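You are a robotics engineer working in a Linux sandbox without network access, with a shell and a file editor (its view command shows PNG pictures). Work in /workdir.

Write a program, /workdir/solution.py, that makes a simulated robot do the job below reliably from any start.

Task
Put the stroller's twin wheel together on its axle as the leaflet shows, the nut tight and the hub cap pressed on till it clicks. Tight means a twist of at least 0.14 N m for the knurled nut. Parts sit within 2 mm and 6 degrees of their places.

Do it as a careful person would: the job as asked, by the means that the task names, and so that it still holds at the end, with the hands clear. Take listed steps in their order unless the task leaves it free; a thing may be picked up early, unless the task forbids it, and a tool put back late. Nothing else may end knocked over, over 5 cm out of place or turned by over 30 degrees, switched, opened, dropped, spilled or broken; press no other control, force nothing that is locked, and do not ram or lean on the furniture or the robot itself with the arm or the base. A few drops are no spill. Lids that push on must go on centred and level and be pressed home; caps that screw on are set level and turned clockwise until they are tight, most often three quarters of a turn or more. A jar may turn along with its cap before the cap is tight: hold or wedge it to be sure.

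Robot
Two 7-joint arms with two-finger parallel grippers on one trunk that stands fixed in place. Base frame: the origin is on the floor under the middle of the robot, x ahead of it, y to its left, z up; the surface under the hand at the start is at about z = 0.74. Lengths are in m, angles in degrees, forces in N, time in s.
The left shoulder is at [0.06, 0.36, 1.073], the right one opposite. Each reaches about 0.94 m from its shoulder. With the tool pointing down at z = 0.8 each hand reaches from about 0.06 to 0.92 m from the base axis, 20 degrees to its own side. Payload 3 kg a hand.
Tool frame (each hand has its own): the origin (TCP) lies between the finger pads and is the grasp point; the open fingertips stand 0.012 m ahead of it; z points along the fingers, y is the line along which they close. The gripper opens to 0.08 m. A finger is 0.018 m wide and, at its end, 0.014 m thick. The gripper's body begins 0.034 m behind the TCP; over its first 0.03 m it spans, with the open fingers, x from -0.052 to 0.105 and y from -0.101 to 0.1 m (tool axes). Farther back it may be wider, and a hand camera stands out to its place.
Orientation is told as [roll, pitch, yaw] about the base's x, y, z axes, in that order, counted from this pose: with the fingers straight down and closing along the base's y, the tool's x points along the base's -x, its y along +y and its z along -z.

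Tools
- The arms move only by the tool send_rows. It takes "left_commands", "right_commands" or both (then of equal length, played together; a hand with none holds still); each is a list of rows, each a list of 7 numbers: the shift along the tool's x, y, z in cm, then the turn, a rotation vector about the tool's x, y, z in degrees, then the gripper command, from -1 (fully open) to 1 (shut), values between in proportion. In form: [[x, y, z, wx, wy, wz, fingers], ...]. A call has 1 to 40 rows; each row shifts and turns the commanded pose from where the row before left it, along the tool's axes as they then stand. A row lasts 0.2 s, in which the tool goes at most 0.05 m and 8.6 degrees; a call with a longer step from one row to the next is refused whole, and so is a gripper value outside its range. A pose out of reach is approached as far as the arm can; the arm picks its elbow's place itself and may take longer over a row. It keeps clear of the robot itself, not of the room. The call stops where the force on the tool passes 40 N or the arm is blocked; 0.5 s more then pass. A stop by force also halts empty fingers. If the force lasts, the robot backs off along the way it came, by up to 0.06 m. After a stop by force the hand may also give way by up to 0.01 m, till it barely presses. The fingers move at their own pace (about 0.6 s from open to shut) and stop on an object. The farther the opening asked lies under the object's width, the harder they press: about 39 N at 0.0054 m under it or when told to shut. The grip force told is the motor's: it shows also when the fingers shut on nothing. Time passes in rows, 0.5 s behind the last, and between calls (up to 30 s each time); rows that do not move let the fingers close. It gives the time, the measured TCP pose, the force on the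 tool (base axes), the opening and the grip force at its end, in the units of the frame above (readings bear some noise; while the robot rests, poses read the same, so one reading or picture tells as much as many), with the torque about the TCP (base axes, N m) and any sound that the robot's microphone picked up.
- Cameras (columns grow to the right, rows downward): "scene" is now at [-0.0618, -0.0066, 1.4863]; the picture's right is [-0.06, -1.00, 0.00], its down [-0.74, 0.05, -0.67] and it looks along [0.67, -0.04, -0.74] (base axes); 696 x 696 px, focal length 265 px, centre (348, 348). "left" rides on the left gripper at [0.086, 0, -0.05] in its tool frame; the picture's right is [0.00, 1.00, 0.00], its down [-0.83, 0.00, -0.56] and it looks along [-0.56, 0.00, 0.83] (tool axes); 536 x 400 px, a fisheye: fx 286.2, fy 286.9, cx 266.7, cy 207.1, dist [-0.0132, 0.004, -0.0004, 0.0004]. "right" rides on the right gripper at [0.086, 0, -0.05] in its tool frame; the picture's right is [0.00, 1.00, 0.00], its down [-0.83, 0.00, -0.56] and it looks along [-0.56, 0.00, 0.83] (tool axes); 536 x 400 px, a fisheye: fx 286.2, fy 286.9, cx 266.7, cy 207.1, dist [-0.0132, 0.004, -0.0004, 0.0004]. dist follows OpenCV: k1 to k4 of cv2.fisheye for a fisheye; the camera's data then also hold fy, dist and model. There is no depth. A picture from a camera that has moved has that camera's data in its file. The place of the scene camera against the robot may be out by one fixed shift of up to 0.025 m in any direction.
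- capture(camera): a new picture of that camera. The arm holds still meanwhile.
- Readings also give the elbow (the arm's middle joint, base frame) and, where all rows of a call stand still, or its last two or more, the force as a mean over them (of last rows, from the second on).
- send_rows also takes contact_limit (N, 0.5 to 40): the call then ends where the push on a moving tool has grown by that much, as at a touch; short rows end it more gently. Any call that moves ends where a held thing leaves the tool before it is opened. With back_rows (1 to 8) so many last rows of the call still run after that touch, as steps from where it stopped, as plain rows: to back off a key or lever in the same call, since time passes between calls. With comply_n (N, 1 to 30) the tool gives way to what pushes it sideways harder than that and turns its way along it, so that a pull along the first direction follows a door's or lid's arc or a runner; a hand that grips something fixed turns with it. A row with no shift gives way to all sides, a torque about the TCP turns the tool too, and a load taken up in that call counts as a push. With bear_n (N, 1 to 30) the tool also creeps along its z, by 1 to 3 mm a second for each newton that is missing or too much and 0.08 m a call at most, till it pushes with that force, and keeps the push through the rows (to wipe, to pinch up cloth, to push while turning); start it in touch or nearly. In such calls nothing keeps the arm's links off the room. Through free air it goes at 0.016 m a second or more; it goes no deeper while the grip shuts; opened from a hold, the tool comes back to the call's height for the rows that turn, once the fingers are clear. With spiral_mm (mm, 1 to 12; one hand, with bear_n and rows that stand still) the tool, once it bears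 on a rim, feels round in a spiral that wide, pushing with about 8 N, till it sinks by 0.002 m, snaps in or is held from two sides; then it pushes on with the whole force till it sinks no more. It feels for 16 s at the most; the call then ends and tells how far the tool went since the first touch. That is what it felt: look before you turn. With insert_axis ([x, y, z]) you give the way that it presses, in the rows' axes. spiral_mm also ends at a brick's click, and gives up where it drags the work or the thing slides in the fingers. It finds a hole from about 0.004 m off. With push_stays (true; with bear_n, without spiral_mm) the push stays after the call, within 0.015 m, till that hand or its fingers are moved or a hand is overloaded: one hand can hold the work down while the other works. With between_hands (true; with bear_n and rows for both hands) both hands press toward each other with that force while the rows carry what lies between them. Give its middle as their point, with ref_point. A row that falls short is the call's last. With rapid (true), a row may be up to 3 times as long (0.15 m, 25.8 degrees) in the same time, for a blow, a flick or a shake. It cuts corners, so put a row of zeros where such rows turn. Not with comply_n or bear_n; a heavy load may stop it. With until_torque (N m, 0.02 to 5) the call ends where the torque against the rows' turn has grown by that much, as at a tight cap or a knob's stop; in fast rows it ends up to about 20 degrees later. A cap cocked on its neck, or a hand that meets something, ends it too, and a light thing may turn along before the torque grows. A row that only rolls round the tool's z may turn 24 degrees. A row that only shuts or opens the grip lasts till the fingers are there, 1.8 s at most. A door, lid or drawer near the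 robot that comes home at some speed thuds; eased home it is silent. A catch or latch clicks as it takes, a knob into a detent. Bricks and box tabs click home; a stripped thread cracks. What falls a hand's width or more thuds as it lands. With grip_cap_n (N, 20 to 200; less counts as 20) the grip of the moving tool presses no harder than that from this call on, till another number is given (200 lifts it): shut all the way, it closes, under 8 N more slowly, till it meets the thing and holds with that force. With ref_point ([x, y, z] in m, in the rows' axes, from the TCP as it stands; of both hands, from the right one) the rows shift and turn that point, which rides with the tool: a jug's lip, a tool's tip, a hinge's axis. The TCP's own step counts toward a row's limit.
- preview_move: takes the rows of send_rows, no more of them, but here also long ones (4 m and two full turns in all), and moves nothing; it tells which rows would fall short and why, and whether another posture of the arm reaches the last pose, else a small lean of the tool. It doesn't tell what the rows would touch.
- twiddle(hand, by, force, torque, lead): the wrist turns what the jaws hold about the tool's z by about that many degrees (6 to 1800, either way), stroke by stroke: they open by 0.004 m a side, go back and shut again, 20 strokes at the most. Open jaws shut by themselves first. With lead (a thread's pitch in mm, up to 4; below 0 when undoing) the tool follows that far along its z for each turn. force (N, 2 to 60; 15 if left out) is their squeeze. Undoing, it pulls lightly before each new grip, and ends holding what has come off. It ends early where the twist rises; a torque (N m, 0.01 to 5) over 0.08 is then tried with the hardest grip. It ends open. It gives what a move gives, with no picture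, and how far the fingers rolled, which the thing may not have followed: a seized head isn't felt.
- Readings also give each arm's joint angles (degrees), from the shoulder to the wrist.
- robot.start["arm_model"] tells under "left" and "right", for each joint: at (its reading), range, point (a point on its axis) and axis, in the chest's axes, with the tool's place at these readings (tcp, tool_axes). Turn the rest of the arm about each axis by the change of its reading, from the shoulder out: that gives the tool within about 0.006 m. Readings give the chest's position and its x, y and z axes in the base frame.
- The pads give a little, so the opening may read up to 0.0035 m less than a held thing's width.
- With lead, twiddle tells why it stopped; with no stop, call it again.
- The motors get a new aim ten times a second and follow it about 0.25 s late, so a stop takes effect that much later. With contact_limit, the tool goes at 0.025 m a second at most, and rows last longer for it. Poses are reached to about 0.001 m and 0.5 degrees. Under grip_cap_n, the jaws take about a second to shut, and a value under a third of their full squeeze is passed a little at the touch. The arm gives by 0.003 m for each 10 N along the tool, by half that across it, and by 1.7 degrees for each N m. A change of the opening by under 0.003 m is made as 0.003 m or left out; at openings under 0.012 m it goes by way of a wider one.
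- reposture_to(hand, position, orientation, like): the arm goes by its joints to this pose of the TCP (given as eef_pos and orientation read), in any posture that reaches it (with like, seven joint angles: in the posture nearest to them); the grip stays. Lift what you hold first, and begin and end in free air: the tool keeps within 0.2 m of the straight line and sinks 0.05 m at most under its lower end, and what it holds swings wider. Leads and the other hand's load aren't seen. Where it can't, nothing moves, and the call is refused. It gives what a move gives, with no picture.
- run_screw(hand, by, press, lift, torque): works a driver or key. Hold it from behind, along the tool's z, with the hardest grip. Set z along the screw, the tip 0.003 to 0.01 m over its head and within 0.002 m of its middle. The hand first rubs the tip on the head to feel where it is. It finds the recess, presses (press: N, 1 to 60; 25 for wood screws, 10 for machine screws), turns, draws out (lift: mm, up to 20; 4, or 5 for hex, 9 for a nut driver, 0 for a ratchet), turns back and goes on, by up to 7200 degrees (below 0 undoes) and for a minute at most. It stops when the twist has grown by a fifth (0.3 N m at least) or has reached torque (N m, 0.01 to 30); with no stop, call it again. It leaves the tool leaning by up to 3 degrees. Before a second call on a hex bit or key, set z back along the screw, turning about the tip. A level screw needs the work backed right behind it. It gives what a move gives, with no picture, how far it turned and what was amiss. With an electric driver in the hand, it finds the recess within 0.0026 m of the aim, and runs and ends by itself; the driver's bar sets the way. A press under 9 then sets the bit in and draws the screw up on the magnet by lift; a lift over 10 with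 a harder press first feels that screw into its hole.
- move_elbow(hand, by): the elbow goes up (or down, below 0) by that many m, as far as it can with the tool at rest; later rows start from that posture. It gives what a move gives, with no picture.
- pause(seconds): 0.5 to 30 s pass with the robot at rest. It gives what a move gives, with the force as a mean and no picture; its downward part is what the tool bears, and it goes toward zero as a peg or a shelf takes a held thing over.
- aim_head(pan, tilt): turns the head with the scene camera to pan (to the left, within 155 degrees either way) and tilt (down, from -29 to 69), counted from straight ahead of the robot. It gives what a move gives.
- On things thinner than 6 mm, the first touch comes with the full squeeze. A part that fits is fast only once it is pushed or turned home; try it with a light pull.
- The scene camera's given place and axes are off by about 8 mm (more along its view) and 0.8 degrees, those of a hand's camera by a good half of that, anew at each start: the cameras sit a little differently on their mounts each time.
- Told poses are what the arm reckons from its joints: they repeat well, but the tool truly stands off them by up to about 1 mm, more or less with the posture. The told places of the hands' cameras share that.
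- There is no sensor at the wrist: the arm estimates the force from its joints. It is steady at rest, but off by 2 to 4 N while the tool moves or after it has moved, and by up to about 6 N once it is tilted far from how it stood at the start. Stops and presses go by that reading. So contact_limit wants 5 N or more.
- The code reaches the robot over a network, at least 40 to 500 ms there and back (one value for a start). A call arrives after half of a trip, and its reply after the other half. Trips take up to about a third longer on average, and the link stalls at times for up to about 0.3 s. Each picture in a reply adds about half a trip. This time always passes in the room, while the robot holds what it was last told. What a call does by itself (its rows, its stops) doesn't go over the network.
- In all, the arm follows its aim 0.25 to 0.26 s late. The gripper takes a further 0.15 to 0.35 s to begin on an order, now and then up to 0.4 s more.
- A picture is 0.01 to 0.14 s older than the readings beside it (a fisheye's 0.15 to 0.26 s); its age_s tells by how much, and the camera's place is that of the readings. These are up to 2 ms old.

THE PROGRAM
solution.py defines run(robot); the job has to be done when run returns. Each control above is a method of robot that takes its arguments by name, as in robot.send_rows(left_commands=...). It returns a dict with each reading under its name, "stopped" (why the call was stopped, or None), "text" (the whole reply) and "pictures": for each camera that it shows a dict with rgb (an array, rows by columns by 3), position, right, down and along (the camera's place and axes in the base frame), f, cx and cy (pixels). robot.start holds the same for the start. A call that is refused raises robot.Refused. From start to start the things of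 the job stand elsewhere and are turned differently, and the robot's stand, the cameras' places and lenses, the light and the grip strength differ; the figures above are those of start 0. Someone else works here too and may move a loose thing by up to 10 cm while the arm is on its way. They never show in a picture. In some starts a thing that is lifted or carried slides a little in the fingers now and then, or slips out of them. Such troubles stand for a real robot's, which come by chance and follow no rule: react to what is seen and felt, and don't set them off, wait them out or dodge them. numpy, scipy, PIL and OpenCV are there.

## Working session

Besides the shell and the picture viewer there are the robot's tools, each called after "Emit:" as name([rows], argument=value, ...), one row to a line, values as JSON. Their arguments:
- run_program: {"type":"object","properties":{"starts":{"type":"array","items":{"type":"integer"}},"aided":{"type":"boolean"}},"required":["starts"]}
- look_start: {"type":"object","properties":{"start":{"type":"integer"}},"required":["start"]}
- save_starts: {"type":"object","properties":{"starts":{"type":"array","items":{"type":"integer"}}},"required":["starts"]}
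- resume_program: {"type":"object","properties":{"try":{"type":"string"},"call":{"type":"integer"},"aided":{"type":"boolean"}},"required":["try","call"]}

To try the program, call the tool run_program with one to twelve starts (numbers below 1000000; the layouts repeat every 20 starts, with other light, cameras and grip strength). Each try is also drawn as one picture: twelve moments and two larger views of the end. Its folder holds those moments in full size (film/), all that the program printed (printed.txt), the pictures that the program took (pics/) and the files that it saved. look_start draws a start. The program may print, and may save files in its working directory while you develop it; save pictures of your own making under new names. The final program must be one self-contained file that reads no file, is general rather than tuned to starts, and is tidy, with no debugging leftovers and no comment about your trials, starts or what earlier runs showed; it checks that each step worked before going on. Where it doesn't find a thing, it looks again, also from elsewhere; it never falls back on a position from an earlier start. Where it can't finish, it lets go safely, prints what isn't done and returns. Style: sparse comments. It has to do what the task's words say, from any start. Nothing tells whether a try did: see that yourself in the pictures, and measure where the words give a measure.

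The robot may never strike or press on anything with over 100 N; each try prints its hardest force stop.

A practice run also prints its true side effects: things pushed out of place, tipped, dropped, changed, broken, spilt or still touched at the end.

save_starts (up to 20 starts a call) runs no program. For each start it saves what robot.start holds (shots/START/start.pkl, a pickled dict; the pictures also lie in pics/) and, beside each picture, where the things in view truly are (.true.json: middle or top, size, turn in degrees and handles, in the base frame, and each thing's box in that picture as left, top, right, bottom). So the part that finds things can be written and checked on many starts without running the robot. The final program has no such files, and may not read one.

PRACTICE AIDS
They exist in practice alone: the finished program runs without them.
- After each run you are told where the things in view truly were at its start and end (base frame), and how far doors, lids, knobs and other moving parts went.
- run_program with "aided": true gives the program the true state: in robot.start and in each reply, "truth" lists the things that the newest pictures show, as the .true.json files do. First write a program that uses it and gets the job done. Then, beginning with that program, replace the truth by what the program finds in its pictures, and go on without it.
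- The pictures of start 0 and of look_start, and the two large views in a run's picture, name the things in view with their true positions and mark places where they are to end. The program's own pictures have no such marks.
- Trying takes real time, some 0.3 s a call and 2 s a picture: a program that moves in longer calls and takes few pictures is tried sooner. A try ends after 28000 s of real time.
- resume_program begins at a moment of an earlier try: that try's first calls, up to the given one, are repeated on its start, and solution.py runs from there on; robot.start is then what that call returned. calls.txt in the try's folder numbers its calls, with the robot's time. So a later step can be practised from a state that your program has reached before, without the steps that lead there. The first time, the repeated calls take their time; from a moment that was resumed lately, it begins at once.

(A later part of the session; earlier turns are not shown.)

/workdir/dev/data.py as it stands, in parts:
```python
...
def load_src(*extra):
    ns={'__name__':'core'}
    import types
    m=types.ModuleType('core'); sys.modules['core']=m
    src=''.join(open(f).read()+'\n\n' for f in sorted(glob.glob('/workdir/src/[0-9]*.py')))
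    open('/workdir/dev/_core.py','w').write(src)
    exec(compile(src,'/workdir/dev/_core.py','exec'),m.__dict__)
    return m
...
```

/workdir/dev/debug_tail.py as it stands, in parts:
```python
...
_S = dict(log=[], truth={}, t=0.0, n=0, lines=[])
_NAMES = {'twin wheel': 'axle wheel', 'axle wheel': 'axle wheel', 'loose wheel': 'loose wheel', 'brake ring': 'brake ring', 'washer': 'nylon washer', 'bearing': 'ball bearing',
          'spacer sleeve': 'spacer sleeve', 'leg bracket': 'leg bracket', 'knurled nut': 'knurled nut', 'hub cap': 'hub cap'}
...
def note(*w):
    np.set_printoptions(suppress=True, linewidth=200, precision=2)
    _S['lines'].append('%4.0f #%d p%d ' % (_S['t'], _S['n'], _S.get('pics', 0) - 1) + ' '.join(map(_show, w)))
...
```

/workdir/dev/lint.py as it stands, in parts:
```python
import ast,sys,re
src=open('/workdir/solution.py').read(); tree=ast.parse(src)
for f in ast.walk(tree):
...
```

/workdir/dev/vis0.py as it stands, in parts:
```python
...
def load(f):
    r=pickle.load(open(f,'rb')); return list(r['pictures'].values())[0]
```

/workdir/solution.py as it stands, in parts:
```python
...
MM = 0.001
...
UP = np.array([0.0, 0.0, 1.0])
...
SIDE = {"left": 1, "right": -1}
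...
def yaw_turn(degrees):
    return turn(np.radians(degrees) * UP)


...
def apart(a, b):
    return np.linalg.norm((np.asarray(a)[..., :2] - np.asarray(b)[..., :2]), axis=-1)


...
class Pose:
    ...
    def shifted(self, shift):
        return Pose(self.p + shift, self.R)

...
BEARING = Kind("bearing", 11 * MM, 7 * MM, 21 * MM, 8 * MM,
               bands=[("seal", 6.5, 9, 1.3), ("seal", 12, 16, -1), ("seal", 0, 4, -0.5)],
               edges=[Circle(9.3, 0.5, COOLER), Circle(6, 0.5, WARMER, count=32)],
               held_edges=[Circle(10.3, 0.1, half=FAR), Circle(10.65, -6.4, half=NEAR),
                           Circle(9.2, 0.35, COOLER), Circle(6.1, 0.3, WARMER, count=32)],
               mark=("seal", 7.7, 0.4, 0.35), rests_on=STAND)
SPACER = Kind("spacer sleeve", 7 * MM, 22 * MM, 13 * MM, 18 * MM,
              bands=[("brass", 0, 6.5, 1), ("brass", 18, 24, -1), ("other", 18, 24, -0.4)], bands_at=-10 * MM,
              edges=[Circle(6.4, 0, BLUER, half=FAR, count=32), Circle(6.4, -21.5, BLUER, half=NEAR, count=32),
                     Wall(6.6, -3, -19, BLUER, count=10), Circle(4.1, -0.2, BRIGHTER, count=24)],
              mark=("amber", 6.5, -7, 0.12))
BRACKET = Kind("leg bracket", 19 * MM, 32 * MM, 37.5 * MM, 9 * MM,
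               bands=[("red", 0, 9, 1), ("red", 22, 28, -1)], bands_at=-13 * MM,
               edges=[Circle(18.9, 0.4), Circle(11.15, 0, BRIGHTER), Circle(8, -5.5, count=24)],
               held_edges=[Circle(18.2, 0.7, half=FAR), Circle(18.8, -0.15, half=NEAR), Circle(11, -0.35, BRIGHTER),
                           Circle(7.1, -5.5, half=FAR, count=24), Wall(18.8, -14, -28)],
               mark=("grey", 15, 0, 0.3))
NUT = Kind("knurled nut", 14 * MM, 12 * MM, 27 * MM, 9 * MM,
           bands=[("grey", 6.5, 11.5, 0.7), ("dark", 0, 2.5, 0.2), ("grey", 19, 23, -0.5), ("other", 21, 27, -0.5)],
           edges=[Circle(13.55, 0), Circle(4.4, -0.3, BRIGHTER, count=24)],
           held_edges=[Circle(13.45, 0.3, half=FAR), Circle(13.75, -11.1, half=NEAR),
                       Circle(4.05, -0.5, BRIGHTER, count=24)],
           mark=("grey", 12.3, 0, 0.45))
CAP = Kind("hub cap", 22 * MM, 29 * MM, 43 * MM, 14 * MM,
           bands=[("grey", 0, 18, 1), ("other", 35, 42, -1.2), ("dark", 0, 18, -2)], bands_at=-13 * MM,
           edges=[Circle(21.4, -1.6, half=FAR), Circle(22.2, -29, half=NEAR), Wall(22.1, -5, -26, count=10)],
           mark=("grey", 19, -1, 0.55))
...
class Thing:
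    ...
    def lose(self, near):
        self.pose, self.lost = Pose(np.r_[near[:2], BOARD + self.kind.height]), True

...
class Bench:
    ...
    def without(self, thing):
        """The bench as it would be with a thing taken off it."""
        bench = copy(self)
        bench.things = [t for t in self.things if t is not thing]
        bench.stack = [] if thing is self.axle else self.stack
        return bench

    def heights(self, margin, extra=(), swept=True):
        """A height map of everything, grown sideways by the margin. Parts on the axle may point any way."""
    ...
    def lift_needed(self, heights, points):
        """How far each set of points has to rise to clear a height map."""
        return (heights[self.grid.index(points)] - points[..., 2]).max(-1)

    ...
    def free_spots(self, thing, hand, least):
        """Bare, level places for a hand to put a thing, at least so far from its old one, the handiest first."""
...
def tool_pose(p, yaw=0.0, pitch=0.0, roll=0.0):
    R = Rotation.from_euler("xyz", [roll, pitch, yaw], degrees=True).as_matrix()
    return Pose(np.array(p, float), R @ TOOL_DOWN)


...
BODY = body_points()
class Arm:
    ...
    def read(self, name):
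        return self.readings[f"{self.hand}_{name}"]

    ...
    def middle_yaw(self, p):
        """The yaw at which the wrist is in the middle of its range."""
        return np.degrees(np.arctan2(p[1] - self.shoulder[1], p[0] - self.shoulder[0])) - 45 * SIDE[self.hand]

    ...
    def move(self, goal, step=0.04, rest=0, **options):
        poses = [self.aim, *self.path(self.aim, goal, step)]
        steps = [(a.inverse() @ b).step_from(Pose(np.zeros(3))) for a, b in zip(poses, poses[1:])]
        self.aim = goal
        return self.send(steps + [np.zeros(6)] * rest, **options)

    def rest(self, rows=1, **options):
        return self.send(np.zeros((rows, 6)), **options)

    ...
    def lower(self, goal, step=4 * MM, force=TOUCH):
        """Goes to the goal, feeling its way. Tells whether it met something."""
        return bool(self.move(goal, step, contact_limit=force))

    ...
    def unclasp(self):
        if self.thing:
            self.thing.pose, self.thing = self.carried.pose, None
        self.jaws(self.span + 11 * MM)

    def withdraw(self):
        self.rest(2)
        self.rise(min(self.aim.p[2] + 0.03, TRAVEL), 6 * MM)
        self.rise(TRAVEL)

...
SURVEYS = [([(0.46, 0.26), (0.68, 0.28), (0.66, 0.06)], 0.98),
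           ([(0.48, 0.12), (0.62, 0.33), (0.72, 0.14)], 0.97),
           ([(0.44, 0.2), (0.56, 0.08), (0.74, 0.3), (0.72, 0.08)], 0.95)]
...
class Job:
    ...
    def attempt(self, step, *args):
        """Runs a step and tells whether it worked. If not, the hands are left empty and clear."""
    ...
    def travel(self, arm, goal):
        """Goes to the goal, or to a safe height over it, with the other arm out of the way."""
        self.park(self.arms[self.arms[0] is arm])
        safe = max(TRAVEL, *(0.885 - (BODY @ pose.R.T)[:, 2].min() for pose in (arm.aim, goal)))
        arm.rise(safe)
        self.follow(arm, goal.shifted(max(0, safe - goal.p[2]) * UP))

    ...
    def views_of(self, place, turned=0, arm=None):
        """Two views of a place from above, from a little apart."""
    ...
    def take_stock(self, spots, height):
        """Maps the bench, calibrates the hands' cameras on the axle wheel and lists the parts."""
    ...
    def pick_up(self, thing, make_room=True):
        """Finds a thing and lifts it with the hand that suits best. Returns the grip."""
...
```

View /tmp/b.png

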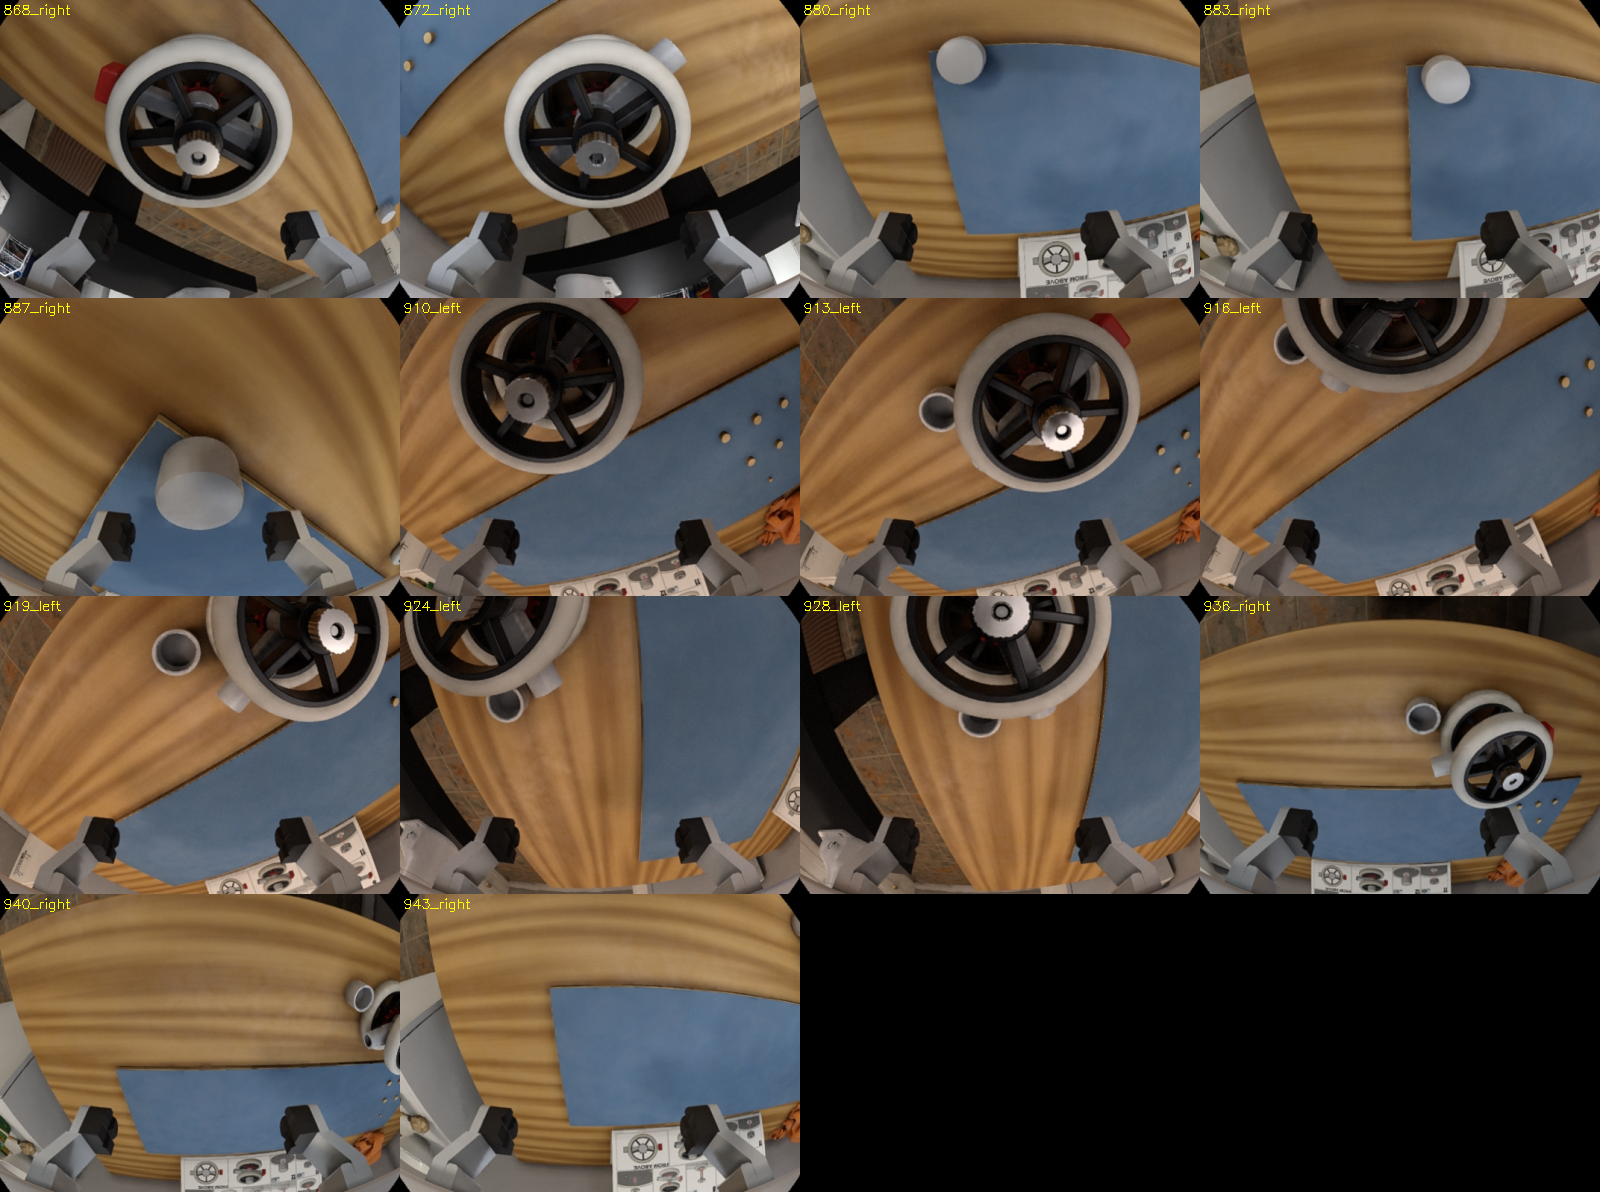

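View /tmp/a.png

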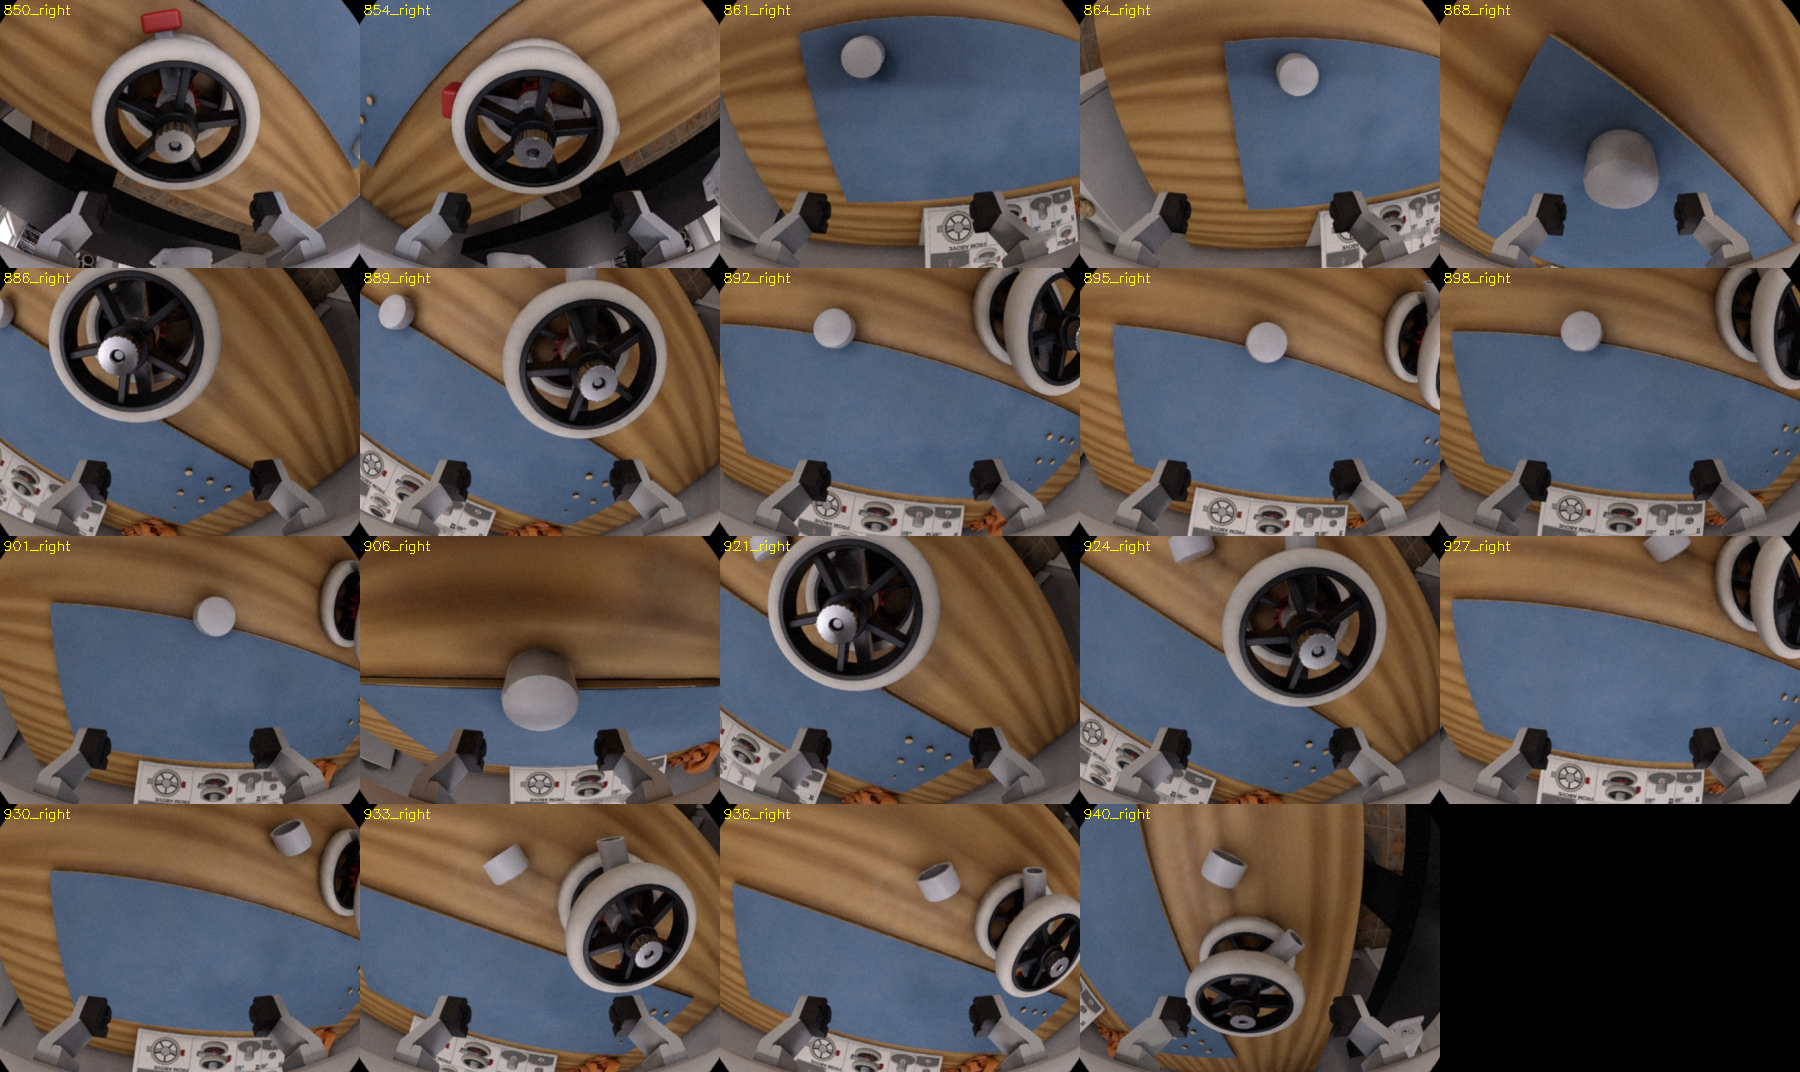

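```bash
cd /workdir/dev
python3 - <<'E'
import pickle
log=pickle.load(open('/workdir/runs/022_start3/tap.pkl','rb'))
r=[r for n,k,r in log if n=='capture'][3]
for t in r['truth']:
    if t['name'] in('spacer sleeve','leg bracket','hub cap'): print(t)
E
cat > tumble_tail.py <<'E'


def _truth(kind, near):
    ts = [t for t in _S.get('now', []) if t['name'] == _NAMES[kind.name]]
    return min(ts, key=lambda t: apart(np.array(t['centre']), near)) if ts else None
def _tumble(self, part, rng):
    arm = self.pick_up(part).arm
    spot = self.bench.free_spots(part, arm.hand, 0)[0]
    if part.kind is BRACKET:
        yaw = arm.middle_yaw(spot) + rng.uniform(-20, 20); x = arm.hold.R[:, 0]
        pose = tool_pose(np.r_[spot[:2], 0.93], yaw, *(rng.uniform(45, 60) * np.abs(x[[1, 0]])))
    else:
        pose = tool_pose(np.r_[spot[:2], 0.93], -90 * SIDE[arm.hand] + rng.uniform(-20, 20), rng.uniform(60, 80))
    pose = pose.shifted([0, max(0, 0.1 - pose.p[1] * SIDE[arm.hand]) * SIDE[arm.hand] * 0, 0])
    self.travel(arm, pose)
    low = max(self.bench.lift_needed(self.bench.without(part).heights(0.01), arm.aim.place(BODY)) + 0.015, 0.83 - arm.aim.p[2])
    arm.lower(arm.aim.shifted(low * UP), 5 * MM, 10)
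    arm.unclasp(); arm.rest(8); arm.withdraw()
    part.lose(spot); note('TUMBLED', part.kind.name)
def _collect(self):
    for arm in self.arms:
        arm.move(tool_pose([min(arm.aim.p[0], 0.46), arm.aim.p[1], 0.98]))
    self.take_stock(*SURVEYS[0])
    rng = np.random.default_rng(int(abs(self.arms[0].mount_fix[0]) * 1e9))
    for part in [t for k in (CAP, NUT, BEARING, BRACKET, SPACER) for t in self.bench.things if t.kind is k]:
        if self.attempt(_tumble, self, part, rng):
            place = part.pose.p
            with suppress(Setback):
                self.views_of(place); t = _truth(part.kind, place)
                if t:
                    place = np.array(t['centre']); self.views_of(place); self.views_of(place, 60)
                    t = _truth(part.kind, place) or t
                    note('SAMPLE', part.kind.name.split()[-1], np.round(t['centre'], 3), 'tilt', t['tilt'])
                    part.pose, part.lost = Pose(place + part.kind.height / 2 * UP, yaw_turn(t['yaw'])), False
                    print(part.kind.name.split()[-1], int(t['tilt']), end='; ')
Job.work = _collect
E
cat > build.py <<'E'
import glob,sys,re
src='\n\n'.join(open(f).read() for f in sorted(glob.glob('/workdir/src/[0-9]*.py')))
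if len(sys.argv)>1 and sys.argv[1]=='final':
    src=re.sub(r'def note\(\*words\):\n    pass\n\n\n','',src)
    src=re.sub(r'(?m)^ *note\(.*\n','',src)
else:
    src+=open('/workdir/dev/debug_tail.py').read()
    for extra in sys.argv[1:]: src+=open('/workdir/dev/'+extra+'_tail.py').read()
compile(src,'solution.py','exec')
open('/workdir/solution.py','w').write(src)
print(len(src.splitlines()),'lines')
E
sed -i 's/\[:700\]/[:_S.get("flagw", 400)]/; s/l\[:110\] for l in _S\[.lines.\] if any(k in l for k in (.SETBACK., .!!., .COAX., .NOT ENT.))/l[5:90].replace("SETBACK the","") for l in _S["lines"] if "left the tool" not in l and any(k in l for k in ("SETBACK", "!!", "COAX", "NOT ENT"))/' debug_tail.py; tail -2 debug_tail.py; cd ..; python3 dev/build.py tumble
```

```text
{'name': 'spacer sleeve', 'centre': [0.874, 0.257, 0.746], 'size': [0.014, 0.014, 0.022], 'yaw': -91.0, 'tilt': 90, 'foot_top_z': [0.737, 0.755]}
{'name': 'leg bracket', 'centre': [0.821, 0.135, 0.766], 'size': [0.181, 0.038, 0.032], 'yaw': 108.0, 'tilt': 0, 'foot_top_z': [0.75, 0.782]}
{'name': 'hub cap', 'centre': [0.706, -0.323, 0.765], 'size': [0.044, 0.044, 0.029], 'yaw': 47.0, 'tilt': 0, 'foot_top_z': [0.75, 0.779]}
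        _pickle.dump(_S['log'], open('tap.pkl', 'wb'))
        print('cpu %.0f s; flags:' % (_time.process_time() - t0), ' | '.join(l[5:90].replace("SETBACK the","") for l in _S["lines"] if "left the tool" not in l and any(k in l for k in ("SETBACK", "!!", "COAX", "NOT ENT")))[:_S.get("flagw", 400)], 'spirals', sum('SPIRAL' in l for l in _S['lines']))
1865 lines
```

Emit:
run_program(starts=[0,4,7,11,12,13,17,2], aided=true)

```text
start 0: the program ran to its end; ended at 553 s after 385 calls; force stops 0; side effects: none; picture: runs/024_start0/film.png
truly, at the start (base frame, m): axle wheel middle [0.618, -0.015, 0.807], turned -90.0 degrees; brake ring middle [0.481, 0.009, 0.744], turned 44.0 degrees; nylon washer middle [0.573, 0.21, 0.759], turned -90.0 degrees; ball bearing middle [0.643, 0.245, 0.761], turned -90.0 degrees; spacer sleeve middle [0.775, 0.257, 0.761], turned -20.0 degrees; ball bearing middle [0.643, 0.305, 0.761], turned -90.0 degrees; nylon washer middle [0.573, 0.265, 0.759], turned -90.0 degrees; loose wheel middle [0.693, -0.215, 0.763], turned -70.0 degrees; nylon washer middle [0.573, 0.32, 0.759], turned -90.0 degrees; leg bracket middle [0.763, 0.017, 0.766], turned -104.0 degrees; knurled nut middle [0.558, 0.091, 0.756], turned 163.0 degrees; hub cap middle [0.561, -0.407, 0.765], turned -38.0 degrees; blue work board middle [0.658, -0.015, 0.749], turned -90.0 degrees
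truly, at the end (base frame, m): axle wheel middle [0.618, -0.015, 0.807], turned -90.0 degrees; brake ring middle [0.481, 0.009, 0.744], turned 44.0 degrees; nylon washer middle [0.573, 0.21, 0.759], turned -90.0 degrees; ball bearing middle [0.693, 0.191, 0.753], turned -111.0 degrees; spacer sleeve middle [0.697, 0.214, 0.756], turned -1.0 degrees; ball bearing middle [0.695, 0.337, 0.753], turned 124.0 degrees; nylon washer middle [0.573, 0.265, 0.759], turned -90.0 degrees; loose wheel middle [0.693, -0.215, 0.763], turned -70.0 degrees; nylon washer middle [0.573, 0.32, 0.759], turned -90.0 degrees; leg bracket middle [0.453, -0.147, 0.756], turned -103.0 degrees; knurled nut middle [0.647, 0.211, 0.756], turned -104.0 degrees; hub cap middle [0.586, -0.326, 0.765], turned -21.0 degrees
truly, parts that move: shoe proofer bottle trigger turns from 0 (shut) to 20 (open) degrees: -0 at the start, -0 to -0 on the way, -0 at the end
cap 180; nut 0; bearing 180; bearing 0; bracket 0; sleeve 90; The twin wheel is assembled, with the nut tight and the cap clicked on.
cpu 15 s; flags:  spirals 0

start 4: the program ran to its end; ended at 462 s after 341 calls; force stops 0; side effects: none; picture: runs/024_start4/film.png
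truly, at the start (base frame, m): axle wheel middle [0.618, -0.065, 0.807], turned -90.0 degrees; brake ring middle [0.621, 0.081, 0.754], turned -56.0 degrees; nylon washer middle [0.573, 0.16, 0.759], turned -90.0 degrees; ball bearing middle [0.643, 0.195, 0.761], turned -90.0 degrees; spacer sleeve middle [0.756, 0.191, 0.761], turned 159.0 degrees; ball bearing middle [0.643, 0.255, 0.761], turned -90.0 degrees; nylon washer middle [0.573, 0.215, 0.759], turned -90.0 degrees; loose wheel middle [0.693, -0.265, 0.763], turned -70.0 degrees; nylon washer middle [0.573, 0.27, 0.759], turned -90.0 degrees; leg bracket middle [0.779, 0.041, 0.766], turned -103.0 degrees; knurled nut middle [0.515, -0.097, 0.756], turned -42.0 degrees; hub cap middle [0.531, -0.42, 0.765], turned -70.0 degrees; blue work board middle [0.658, -0.065, 0.749], turned -90.0 degrees; twin wheel leaflet middle [0.947, -0.069, 0.873], turned -92.0 degrees
truly, at the end (base frame, m): axle wheel middle [0.618, -0.065, 0.807], turned -90.0 degrees; brake ring middle [0.621, 0.081, 0.754], turned -56.0 degrees; nylon washer middle [0.573, 0.16, 0.759], turned -90.0 degrees; ball bearing middle [0.688, 0.194, 0.753], turned 123.0 degrees; spacer sleeve middle [0.757, 0.131, 0.756], turned -59.0 degrees; ball bearing middle [0.688, 0.316, 0.753], turned -122.0 degrees; nylon washer middle [0.573, 0.215, 0.759], turned -90.0 degrees; loose wheel middle [0.693, -0.265, 0.763], turned -70.0 degrees; nylon washer middle [0.573, 0.27, 0.759], turned -90.0 degrees; leg bracket middle [0.723, 0.013, 0.766], turned -93.0 degrees; knurled nut middle [0.386, -0.018, 0.746], turned -140.0 degrees; hub cap middle [0.609, -0.356, 0.772], turned 154.0 degrees; blue work board middle [0.658, -0.065, 0.749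], turned -90.0 degrees
cap 90; nut 180; bearing 180; bearing 0; sleeve 90; The twin wheel is assembled, with the nut tight and the cap clicked on.
cpu 15 s; flags: #292 p56  leg bracket is not where it was spirals 0

start 7: the program ran to its end; ended at 531 s after 361 calls; force stops 0; side effects: none; picture: runs/024_start7/film.png
truly, at the start (base frame, m): axle wheel middle [0.6, -0.04, 0.807], turned -87.0 degrees; brake ring middle [0.689, 0.077, 0.754], turned -84.0 degrees; nylon washer middle [0.623, 0.16, 0.759], turned -90.0 degrees; ball bearing middle [0.693, 0.195, 0.761], turned -90.0 degrees; spacer sleeve middle [0.757, 0.193, 0.761], turned 20.0 degrees; ball bearing middle [0.693, 0.255, 0.761], turned -90.0 degrees; nylon washer middle [0.623, 0.215, 0.759], turned -90.0 degrees; loose wheel middle [0.791, -0.229, 0.763], turned 84.0 degrees; nylon washer middle [0.623, 0.27, 0.759], turned -90.0 degrees; leg bracket middle [0.829, 0.07, 0.766], turned -107.0 degrees; knurled nut middle [0.489, -0.099, 0.746], turned 118.0 degrees; hub cap middle [0.683, -0.373, 0.765], turned 93.0 degrees; blue work board middle [0.708, -0.065, 0.749], turned -90.0 degrees
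truly, at the end (base frame, m): axle wheel middle [0.6, -0.04, 0.807], turned -87.0 degrees; brake ring middle [0.689, 0.077, 0.754], turned -84.0 degrees; nylon washer middle [0.623, 0.16, 0.759], turned -90.0 degrees; ball bearing middle [0.726, 0.132, 0.753], turned 129.0 degrees; spacer sleeve middle [0.765, 0.168, 0.756], turned -69.0 degrees; ball bearing middle [0.743, 0.301, 0.761], turned -167.0 degrees; nylon washer middle [0.623, 0.215, 0.759], turned -90.0 degrees; loose wheel middle [0.791, -0.229, 0.763], turned 84.0 degrees; nylon washer middle [0.623, 0.27, 0.759], turned -90.0 degrees; leg bracket middle [0.406, -0.028, 0.756], turned -110.0 degrees; knurled nut middle [0.602, -0.265, 0.756], turned 112.0 degrees; hub cap middle [0.634, -0.322, 0.765], turned -2.0 degrees; blue work board middle [0.708, -0.065, 0.749], turned -90.0 degrees
nut 0; bearing 90; bearing 180; bracket 0; sleeve 90; The twin wheel is assembled, with the nut tight and the cap clicked on.
cpu 16 s; flags: #89 p20  hub cap slipped out of the fingers spirals 0

start 11: the program ran to its end; ended at 531 s after 383 calls; force stops 0; side effects: none; picture: runs/024_start11/film.png
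truly, at the start (base frame, m): axle wheel middle [0.668, -0.065, 0.807], turned -90.0 degrees; brake ring middle [0.574, 0.067, 0.754], turned 75.0 degrees; nylon washer middle [0.623, 0.16, 0.759], turned -90.0 degrees; ball bearing middle [0.693, 0.195, 0.761], turned -90.0 degrees; spacer sleeve middle [0.835, 0.196, 0.761], turned -113.0 degrees; ball bearing middle [0.693, 0.255, 0.761], turned -90.0 degrees; nylon washer middle [0.623, 0.215, 0.759], turned -90.0 degrees; loose wheel middle [0.77, -0.257, 0.763], turned -116.0 degrees; nylon washer middle [0.623, 0.27, 0.759], turned -90.0 degrees; leg bracket middle [0.81, 0.02, 0.766], turned 80.0 degrees; knurled nut middle [0.513, -0.081, 0.746], turned 68.0 degrees; hub cap middle [0.592, -0.379, 0.765], turned 150.0 degrees; blue work board middle [0.708, -0.065, 0.749], turned -90.0 degrees
truly, at the end (base frame, m): axle wheel middle [0.668, -0.065, 0.807], turned -90.0 degrees; brake ring middle [0.574, 0.067, 0.754], turned 74.0 degrees; nylon washer middle [0.623, 0.16, 0.759], turned -90.0 degrees; ball bearing middle [0.74, 0.159, 0.753], turned -130.0 degrees; spacer sleeve middle [0.656, 0.033, 0.756], turned 163.0 degrees; ball bearing middle [0.748, 0.319, 0.753], turned -136.0 degrees; nylon washer middle [0.623, 0.215, 0.759], turned -90.0 degrees; loose wheel middle [0.77, -0.257, 0.763], turned -116.0 degrees; nylon washer middle [0.623, 0.27, 0.759], turned -90.0 degrees; leg bracket middle [0.483, -0.134, 0.756], turned 95.0 degrees; knurled nut middle [0.391, -0.033, 0.753], turned 168.0 degrees; hub cap middle [0.616, -0.333, 0.765], turned -173.0 degrees; blue work board middle [0.708, -0.065, 0.749], turned -90.0 degrees
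cap 180; nut 90; bearing 0; bearing 0; bracket 0; sleeve 90; The twin wheel is assembled, with the nut tight and the cap clicked on.
cpu 15 s; flags:  spirals 0

start 12: the program ran to its end; ended at 529 s after 373 calls; force stops 0; side effects: none; picture: runs/024_start12/film.png
truly, at the start (base frame, m): axle wheel middle [0.668, -0.065, 0.807], turned -90.0 degrees; brake ring middle [0.486, -0.084, 0.744], turned 110.0 degrees; nylon washer middle [0.623, 0.16, 0.759], turned -90.0 degrees; ball bearing middle [0.693, 0.195, 0.761], turned -90.0 degrees; spacer sleeve middle [0.699, 0.069, 0.761], turned -13.0 degrees; ball bearing middle [0.693, 0.255, 0.761], turned -90.0 degrees; nylon washer middle [0.623, 0.215, 0.759], turned -90.0 degrees; loose wheel middle [0.718, -0.245, 0.763], turned 7.0 degrees; nylon washer middle [0.623, 0.27, 0.759], turned -90.0 degrees; leg bracket middle [0.778, 0.082, 0.766], turned -82.0 degrees; knurled nut middle [0.521, -0.009, 0.746], turned -32.0 degrees; hub cap middle [0.563, -0.388, 0.765], turned 22.0 degrees; blue work board middle [0.708, -0.065, 0.749], turned -90.0 degrees; twin wheel leaflet middle [0.974, -0.039, 0.873], turned -90.0 degrees
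truly, at the end (base frame, m): axle wheel middle [0.668, -0.065, 0.807], turned -90.0 degrees; brake ring middle [0.486, -0.084, 0.744], turned 110.0 degrees; nylon washer middle [0.623, 0.16, 0.759], turned -90.0 degrees; ball bearing middle [0.678, 0.129, 0.753], turned 109.0 degrees; spacer sleeve middle [0.748, 0.189, 0.756], turned -12.0 degrees; ball bearing middle [0.744, 0.317, 0.753], turned -120.0 degrees; nylon washer middle [0.623, 0.215, 0.759], turned -90.0 degrees; loose wheel middle [0.718, -0.245, 0.763], turned 7.0 degrees; nylon washer middle [0.623, 0.27, 0.759], turned -90.0 degrees; leg bracket middle [0.478, 0.357, 0.756], turned -73.0 degrees; knurled nut middle [0.484, 0.038, 0.753], turned -6.0 degrees; hub cap middle [0.616, -0.357, 0.765], turned -78.0 degrees; blue work board middle [0.708, -0.065, 0.749], turned -90.0 degrees
cap 180; nut 90; bearing 0; bearing 180; bracket 0; sleeve 90; The twin wheel is assembled, with the nut tight and the cap clicked on.
cpu 16 s; flags:  spirals 0

start 13: the program ran to its end; ended at 538 s after 368 calls; force stops 0; side effects: none; picture: runs/024_start13/film.png
truly, at the start (base frame, m): axle wheel middle [0.586, 0.014, 0.807], turned -178.0 degrees; brake ring middle [0.498, 0.14, 0.751], turned 135.0 degrees; nylon washer middle [0.573, 0.21, 0.759], turned -90.0 degrees; ball bearing middle [0.643, 0.245, 0.761], turned -90.0 degrees; spacer sleeve middle [0.79, 0.214, 0.761], turned 110.0 degrees; ball bearing middle [0.643, 0.305, 0.761], turned -90.0 degrees; nylon washer middle [0.573, 0.265, 0.759], turned -90.0 degrees; loose wheel middle [0.724, -0.177, 0.763], turned 77.0 degrees; nylon washer middle [0.573, 0.32, 0.759], turned -90.0 degrees; leg bracket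 middle [0.764, 0.043, 0.766], turned -118.0 degrees; knurled nut middle [0.536, -0.095, 0.756], turned 165.0 degrees; hub cap middle [0.602, -0.348, 0.765], turned 94.0 degrees; blue work board middle [0.658, -0.015, 0.749], turned -90.0 degrees; twin wheel leaflet middle [0.946, -0.024, 0.873], turned -90.0 degrees
truly, at the end (base frame, m): axle wheel middle [0.586, 0.014, 0.807], turned -178.0 degrees; brake ring middle [0.498, 0.14, 0.751], turned 135.0 degrees; nylon washer middle [0.573, 0.21, 0.759], turned -90.0 degrees; ball bearing middle [0.696, 0.228, 0.753], turned -108.0 degrees; spacer sleeve middle [0.703, 0.157, 0.756], turned 15.0 degrees; ball bearing middle [0.686, 0.364, 0.753], turned -122.0 degrees; nylon washer middle [0.573, 0.265, 0.759], turned -90.0 degrees; loose wheel middle [0.724, -0.177, 0.763], turned 77.0 degrees; nylon washer middle [0.573, 0.32, 0.759], turned -90.0 degrees; leg bracket middle [0.446, -0.09, 0.756], turned -73.0 degrees; knurled nut middle [0.594, -0.145, 0.756], turned 93.0 degrees; hub cap middle [0.695, -0.357, 0.772], turned -8.0 degrees
cap 90; nut 0; bearing 0; bearing 0; bracket 0; sleeve 90; The twin wheel is assembled, with the nut tight and the cap clicked on.
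cpu 15 s; flags:  spirals 0

start 17: the program ran to its end; ended at 438 s after 334 calls; force stops 0; side effects: none; picture: runs/024_start17/film.png
truly, at the start (base frame, m): axle wheel middle [0.668, -0.065, 0.807], turned -90.0 degrees; brake ring middle [0.667, 0.092, 0.754], turned -18.0 degrees; nylon washer middle [0.623, 0.16, 0.759], turned -90.0 degrees; ball bearing middle [0.693, 0.195, 0.761], turned -90.0 degrees; spacer sleeve middle [0.833, 0.168, 0.761], turned -16.0 degrees; ball bearing middle [0.693, 0.255, 0.761], turned -90.0 degrees; nylon washer middle [0.623, 0.215, 0.759], turned -90.0 degrees; loose wheel middle [0.743, -0.265, 0.763], turned -70.0 degrees; nylon washer middle [0.623, 0.27, 0.759], turned -90.0 degrees; leg bracket middle [0.778, 0.081, 0.766], turned -82.0 degrees; knurled nut middle [0.504, -0.061, 0.746], turned 58.0 degrees; hub cap middle [0.587, -0.35, 0.765], turned -144.0 degrees; blue work board middle [0.708, -0.065, 0.749], turned -90.0 degrees
truly, at the end (base frame, m): axle wheel middle [0.668, -0.065, 0.807], turned -90.0 degrees; brake ring middle [0.667, 0.092, 0.754], turned -18.0 degrees; nylon washer middle [0.623, 0.16, 0.759], turned -90.0 degrees; ball bearing middle [0.712, 0.141, 0.753], turned 118.0 degrees; spacer sleeve middle [0.818, 0.105, 0.756], turned -15.0 degrees; ball bearing middle [0.743, 0.316, 0.753], turned -121.0 degrees; nylon washer middle [0.623, 0.215, 0.759], turned -90.0 degrees; loose wheel middle [0.743, -0.265, 0.763], turned -70.0 degrees; nylon washer middle [0.623, 0.27, 0.759], turned -90.0 degrees; leg bracket middle [0.512, 0.117, 0.756], turned -104.0 degrees; knurled nut middle [0.469, -0.042, 0.753], turned -17.0 degrees; hub cap middle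 [0.606, -0.308, 0.765], turned 110.0 degrees; blue work board middle [0.708, -0.065, 0.749], turned -90.0 degrees
cap 180; nut 90; bearing 180; bearing 0; bracket 0; The twin wheel is assembled, with the nut tight and the cap clicked on.
cpu 15 s; flags: #331 p65  spacer sleeve is not where it was spirals 0

start 2: the program ran to its end; ended at 509 s after 340 calls; force stops 0; side effects: none; picture: runs/024_start2/film.png
truly, at the start (base frame, m): axle wheel middle [0.718, -0.015, 0.807], turned -90.0 degrees; brake ring middle [0.551, 0.048, 0.744], turned 43.0 degrees; nylon washer middle [0.673, 0.21, 0.759], turned -90.0 degrees; ball bearing middle [0.743, 0.245, 0.761], turned -90.0 degrees; spacer sleeve middle [0.796, 0.276, 0.761], turned 178.0 degrees; ball bearing middle [0.743, 0.305, 0.761], turned -90.0 degrees; nylon washer middle [0.673, 0.265, 0.759], turned -90.0 degrees; loose wheel middle [0.846, -0.212, 0.763], turned -175.0 degrees; nylon washer middle [0.673, 0.32, 0.759], turned -90.0 degrees; leg bracket middle [0.848, 0.108, 0.766], turned 85.0 degrees; knurled nut middle [0.571, -0.108, 0.746], turned -165.0 degrees; hub cap middle [0.629, -0.355, 0.765], turned -158.0 degrees; blue work board middle [0.758, -0.015, 0.749], turned -90.0 degrees
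truly, at the end (base frame, m): axle wheel middle [0.718, -0.015, 0.807], turned -90.0 degrees; brake ring middle [0.557, 0.045, 0.744], turned 43.0 degrees; nylon washer middle [0.673, 0.21, 0.759], turned -90.0 degrees; ball bearing middle [0.759, 0.19, 0.761], turned 172.0 degrees; spacer sleeve middle [0.774, 0.274, 0.761], turned 82.0 degrees; ball bearing middle [0.784, 0.364, 0.753], turned 162.0 degrees; nylon washer middle [0.673, 0.265, 0.759], turned -90.0 degrees; loose wheel middle [0.846, -0.212, 0.763], turned -175.0 degrees; nylon washer middle [0.673, 0.32, 0.759], turned -90.0 degrees; leg bracket middle [0.486, -0.007, 0.756], turned 87.0 degrees; knurled nut middle [0.57, -0.107, 0.746], turned -163.0 degrees; hub cap middle [0.658, -0.352, 0.772], turned 161.0 degrees
cap 90; bearing 90; bearing 0; bracket 0; The twin wheel is assembled, with the nut tight and the cap clicked on.
cpu 15 s; flags: #138 p29  knurled nut slipped out of the fingers | #328 p59 !!  ['left hand out of reach, approached as far as the arm can'] | #328 p59  left hand could not reach its aim spirals 0
```

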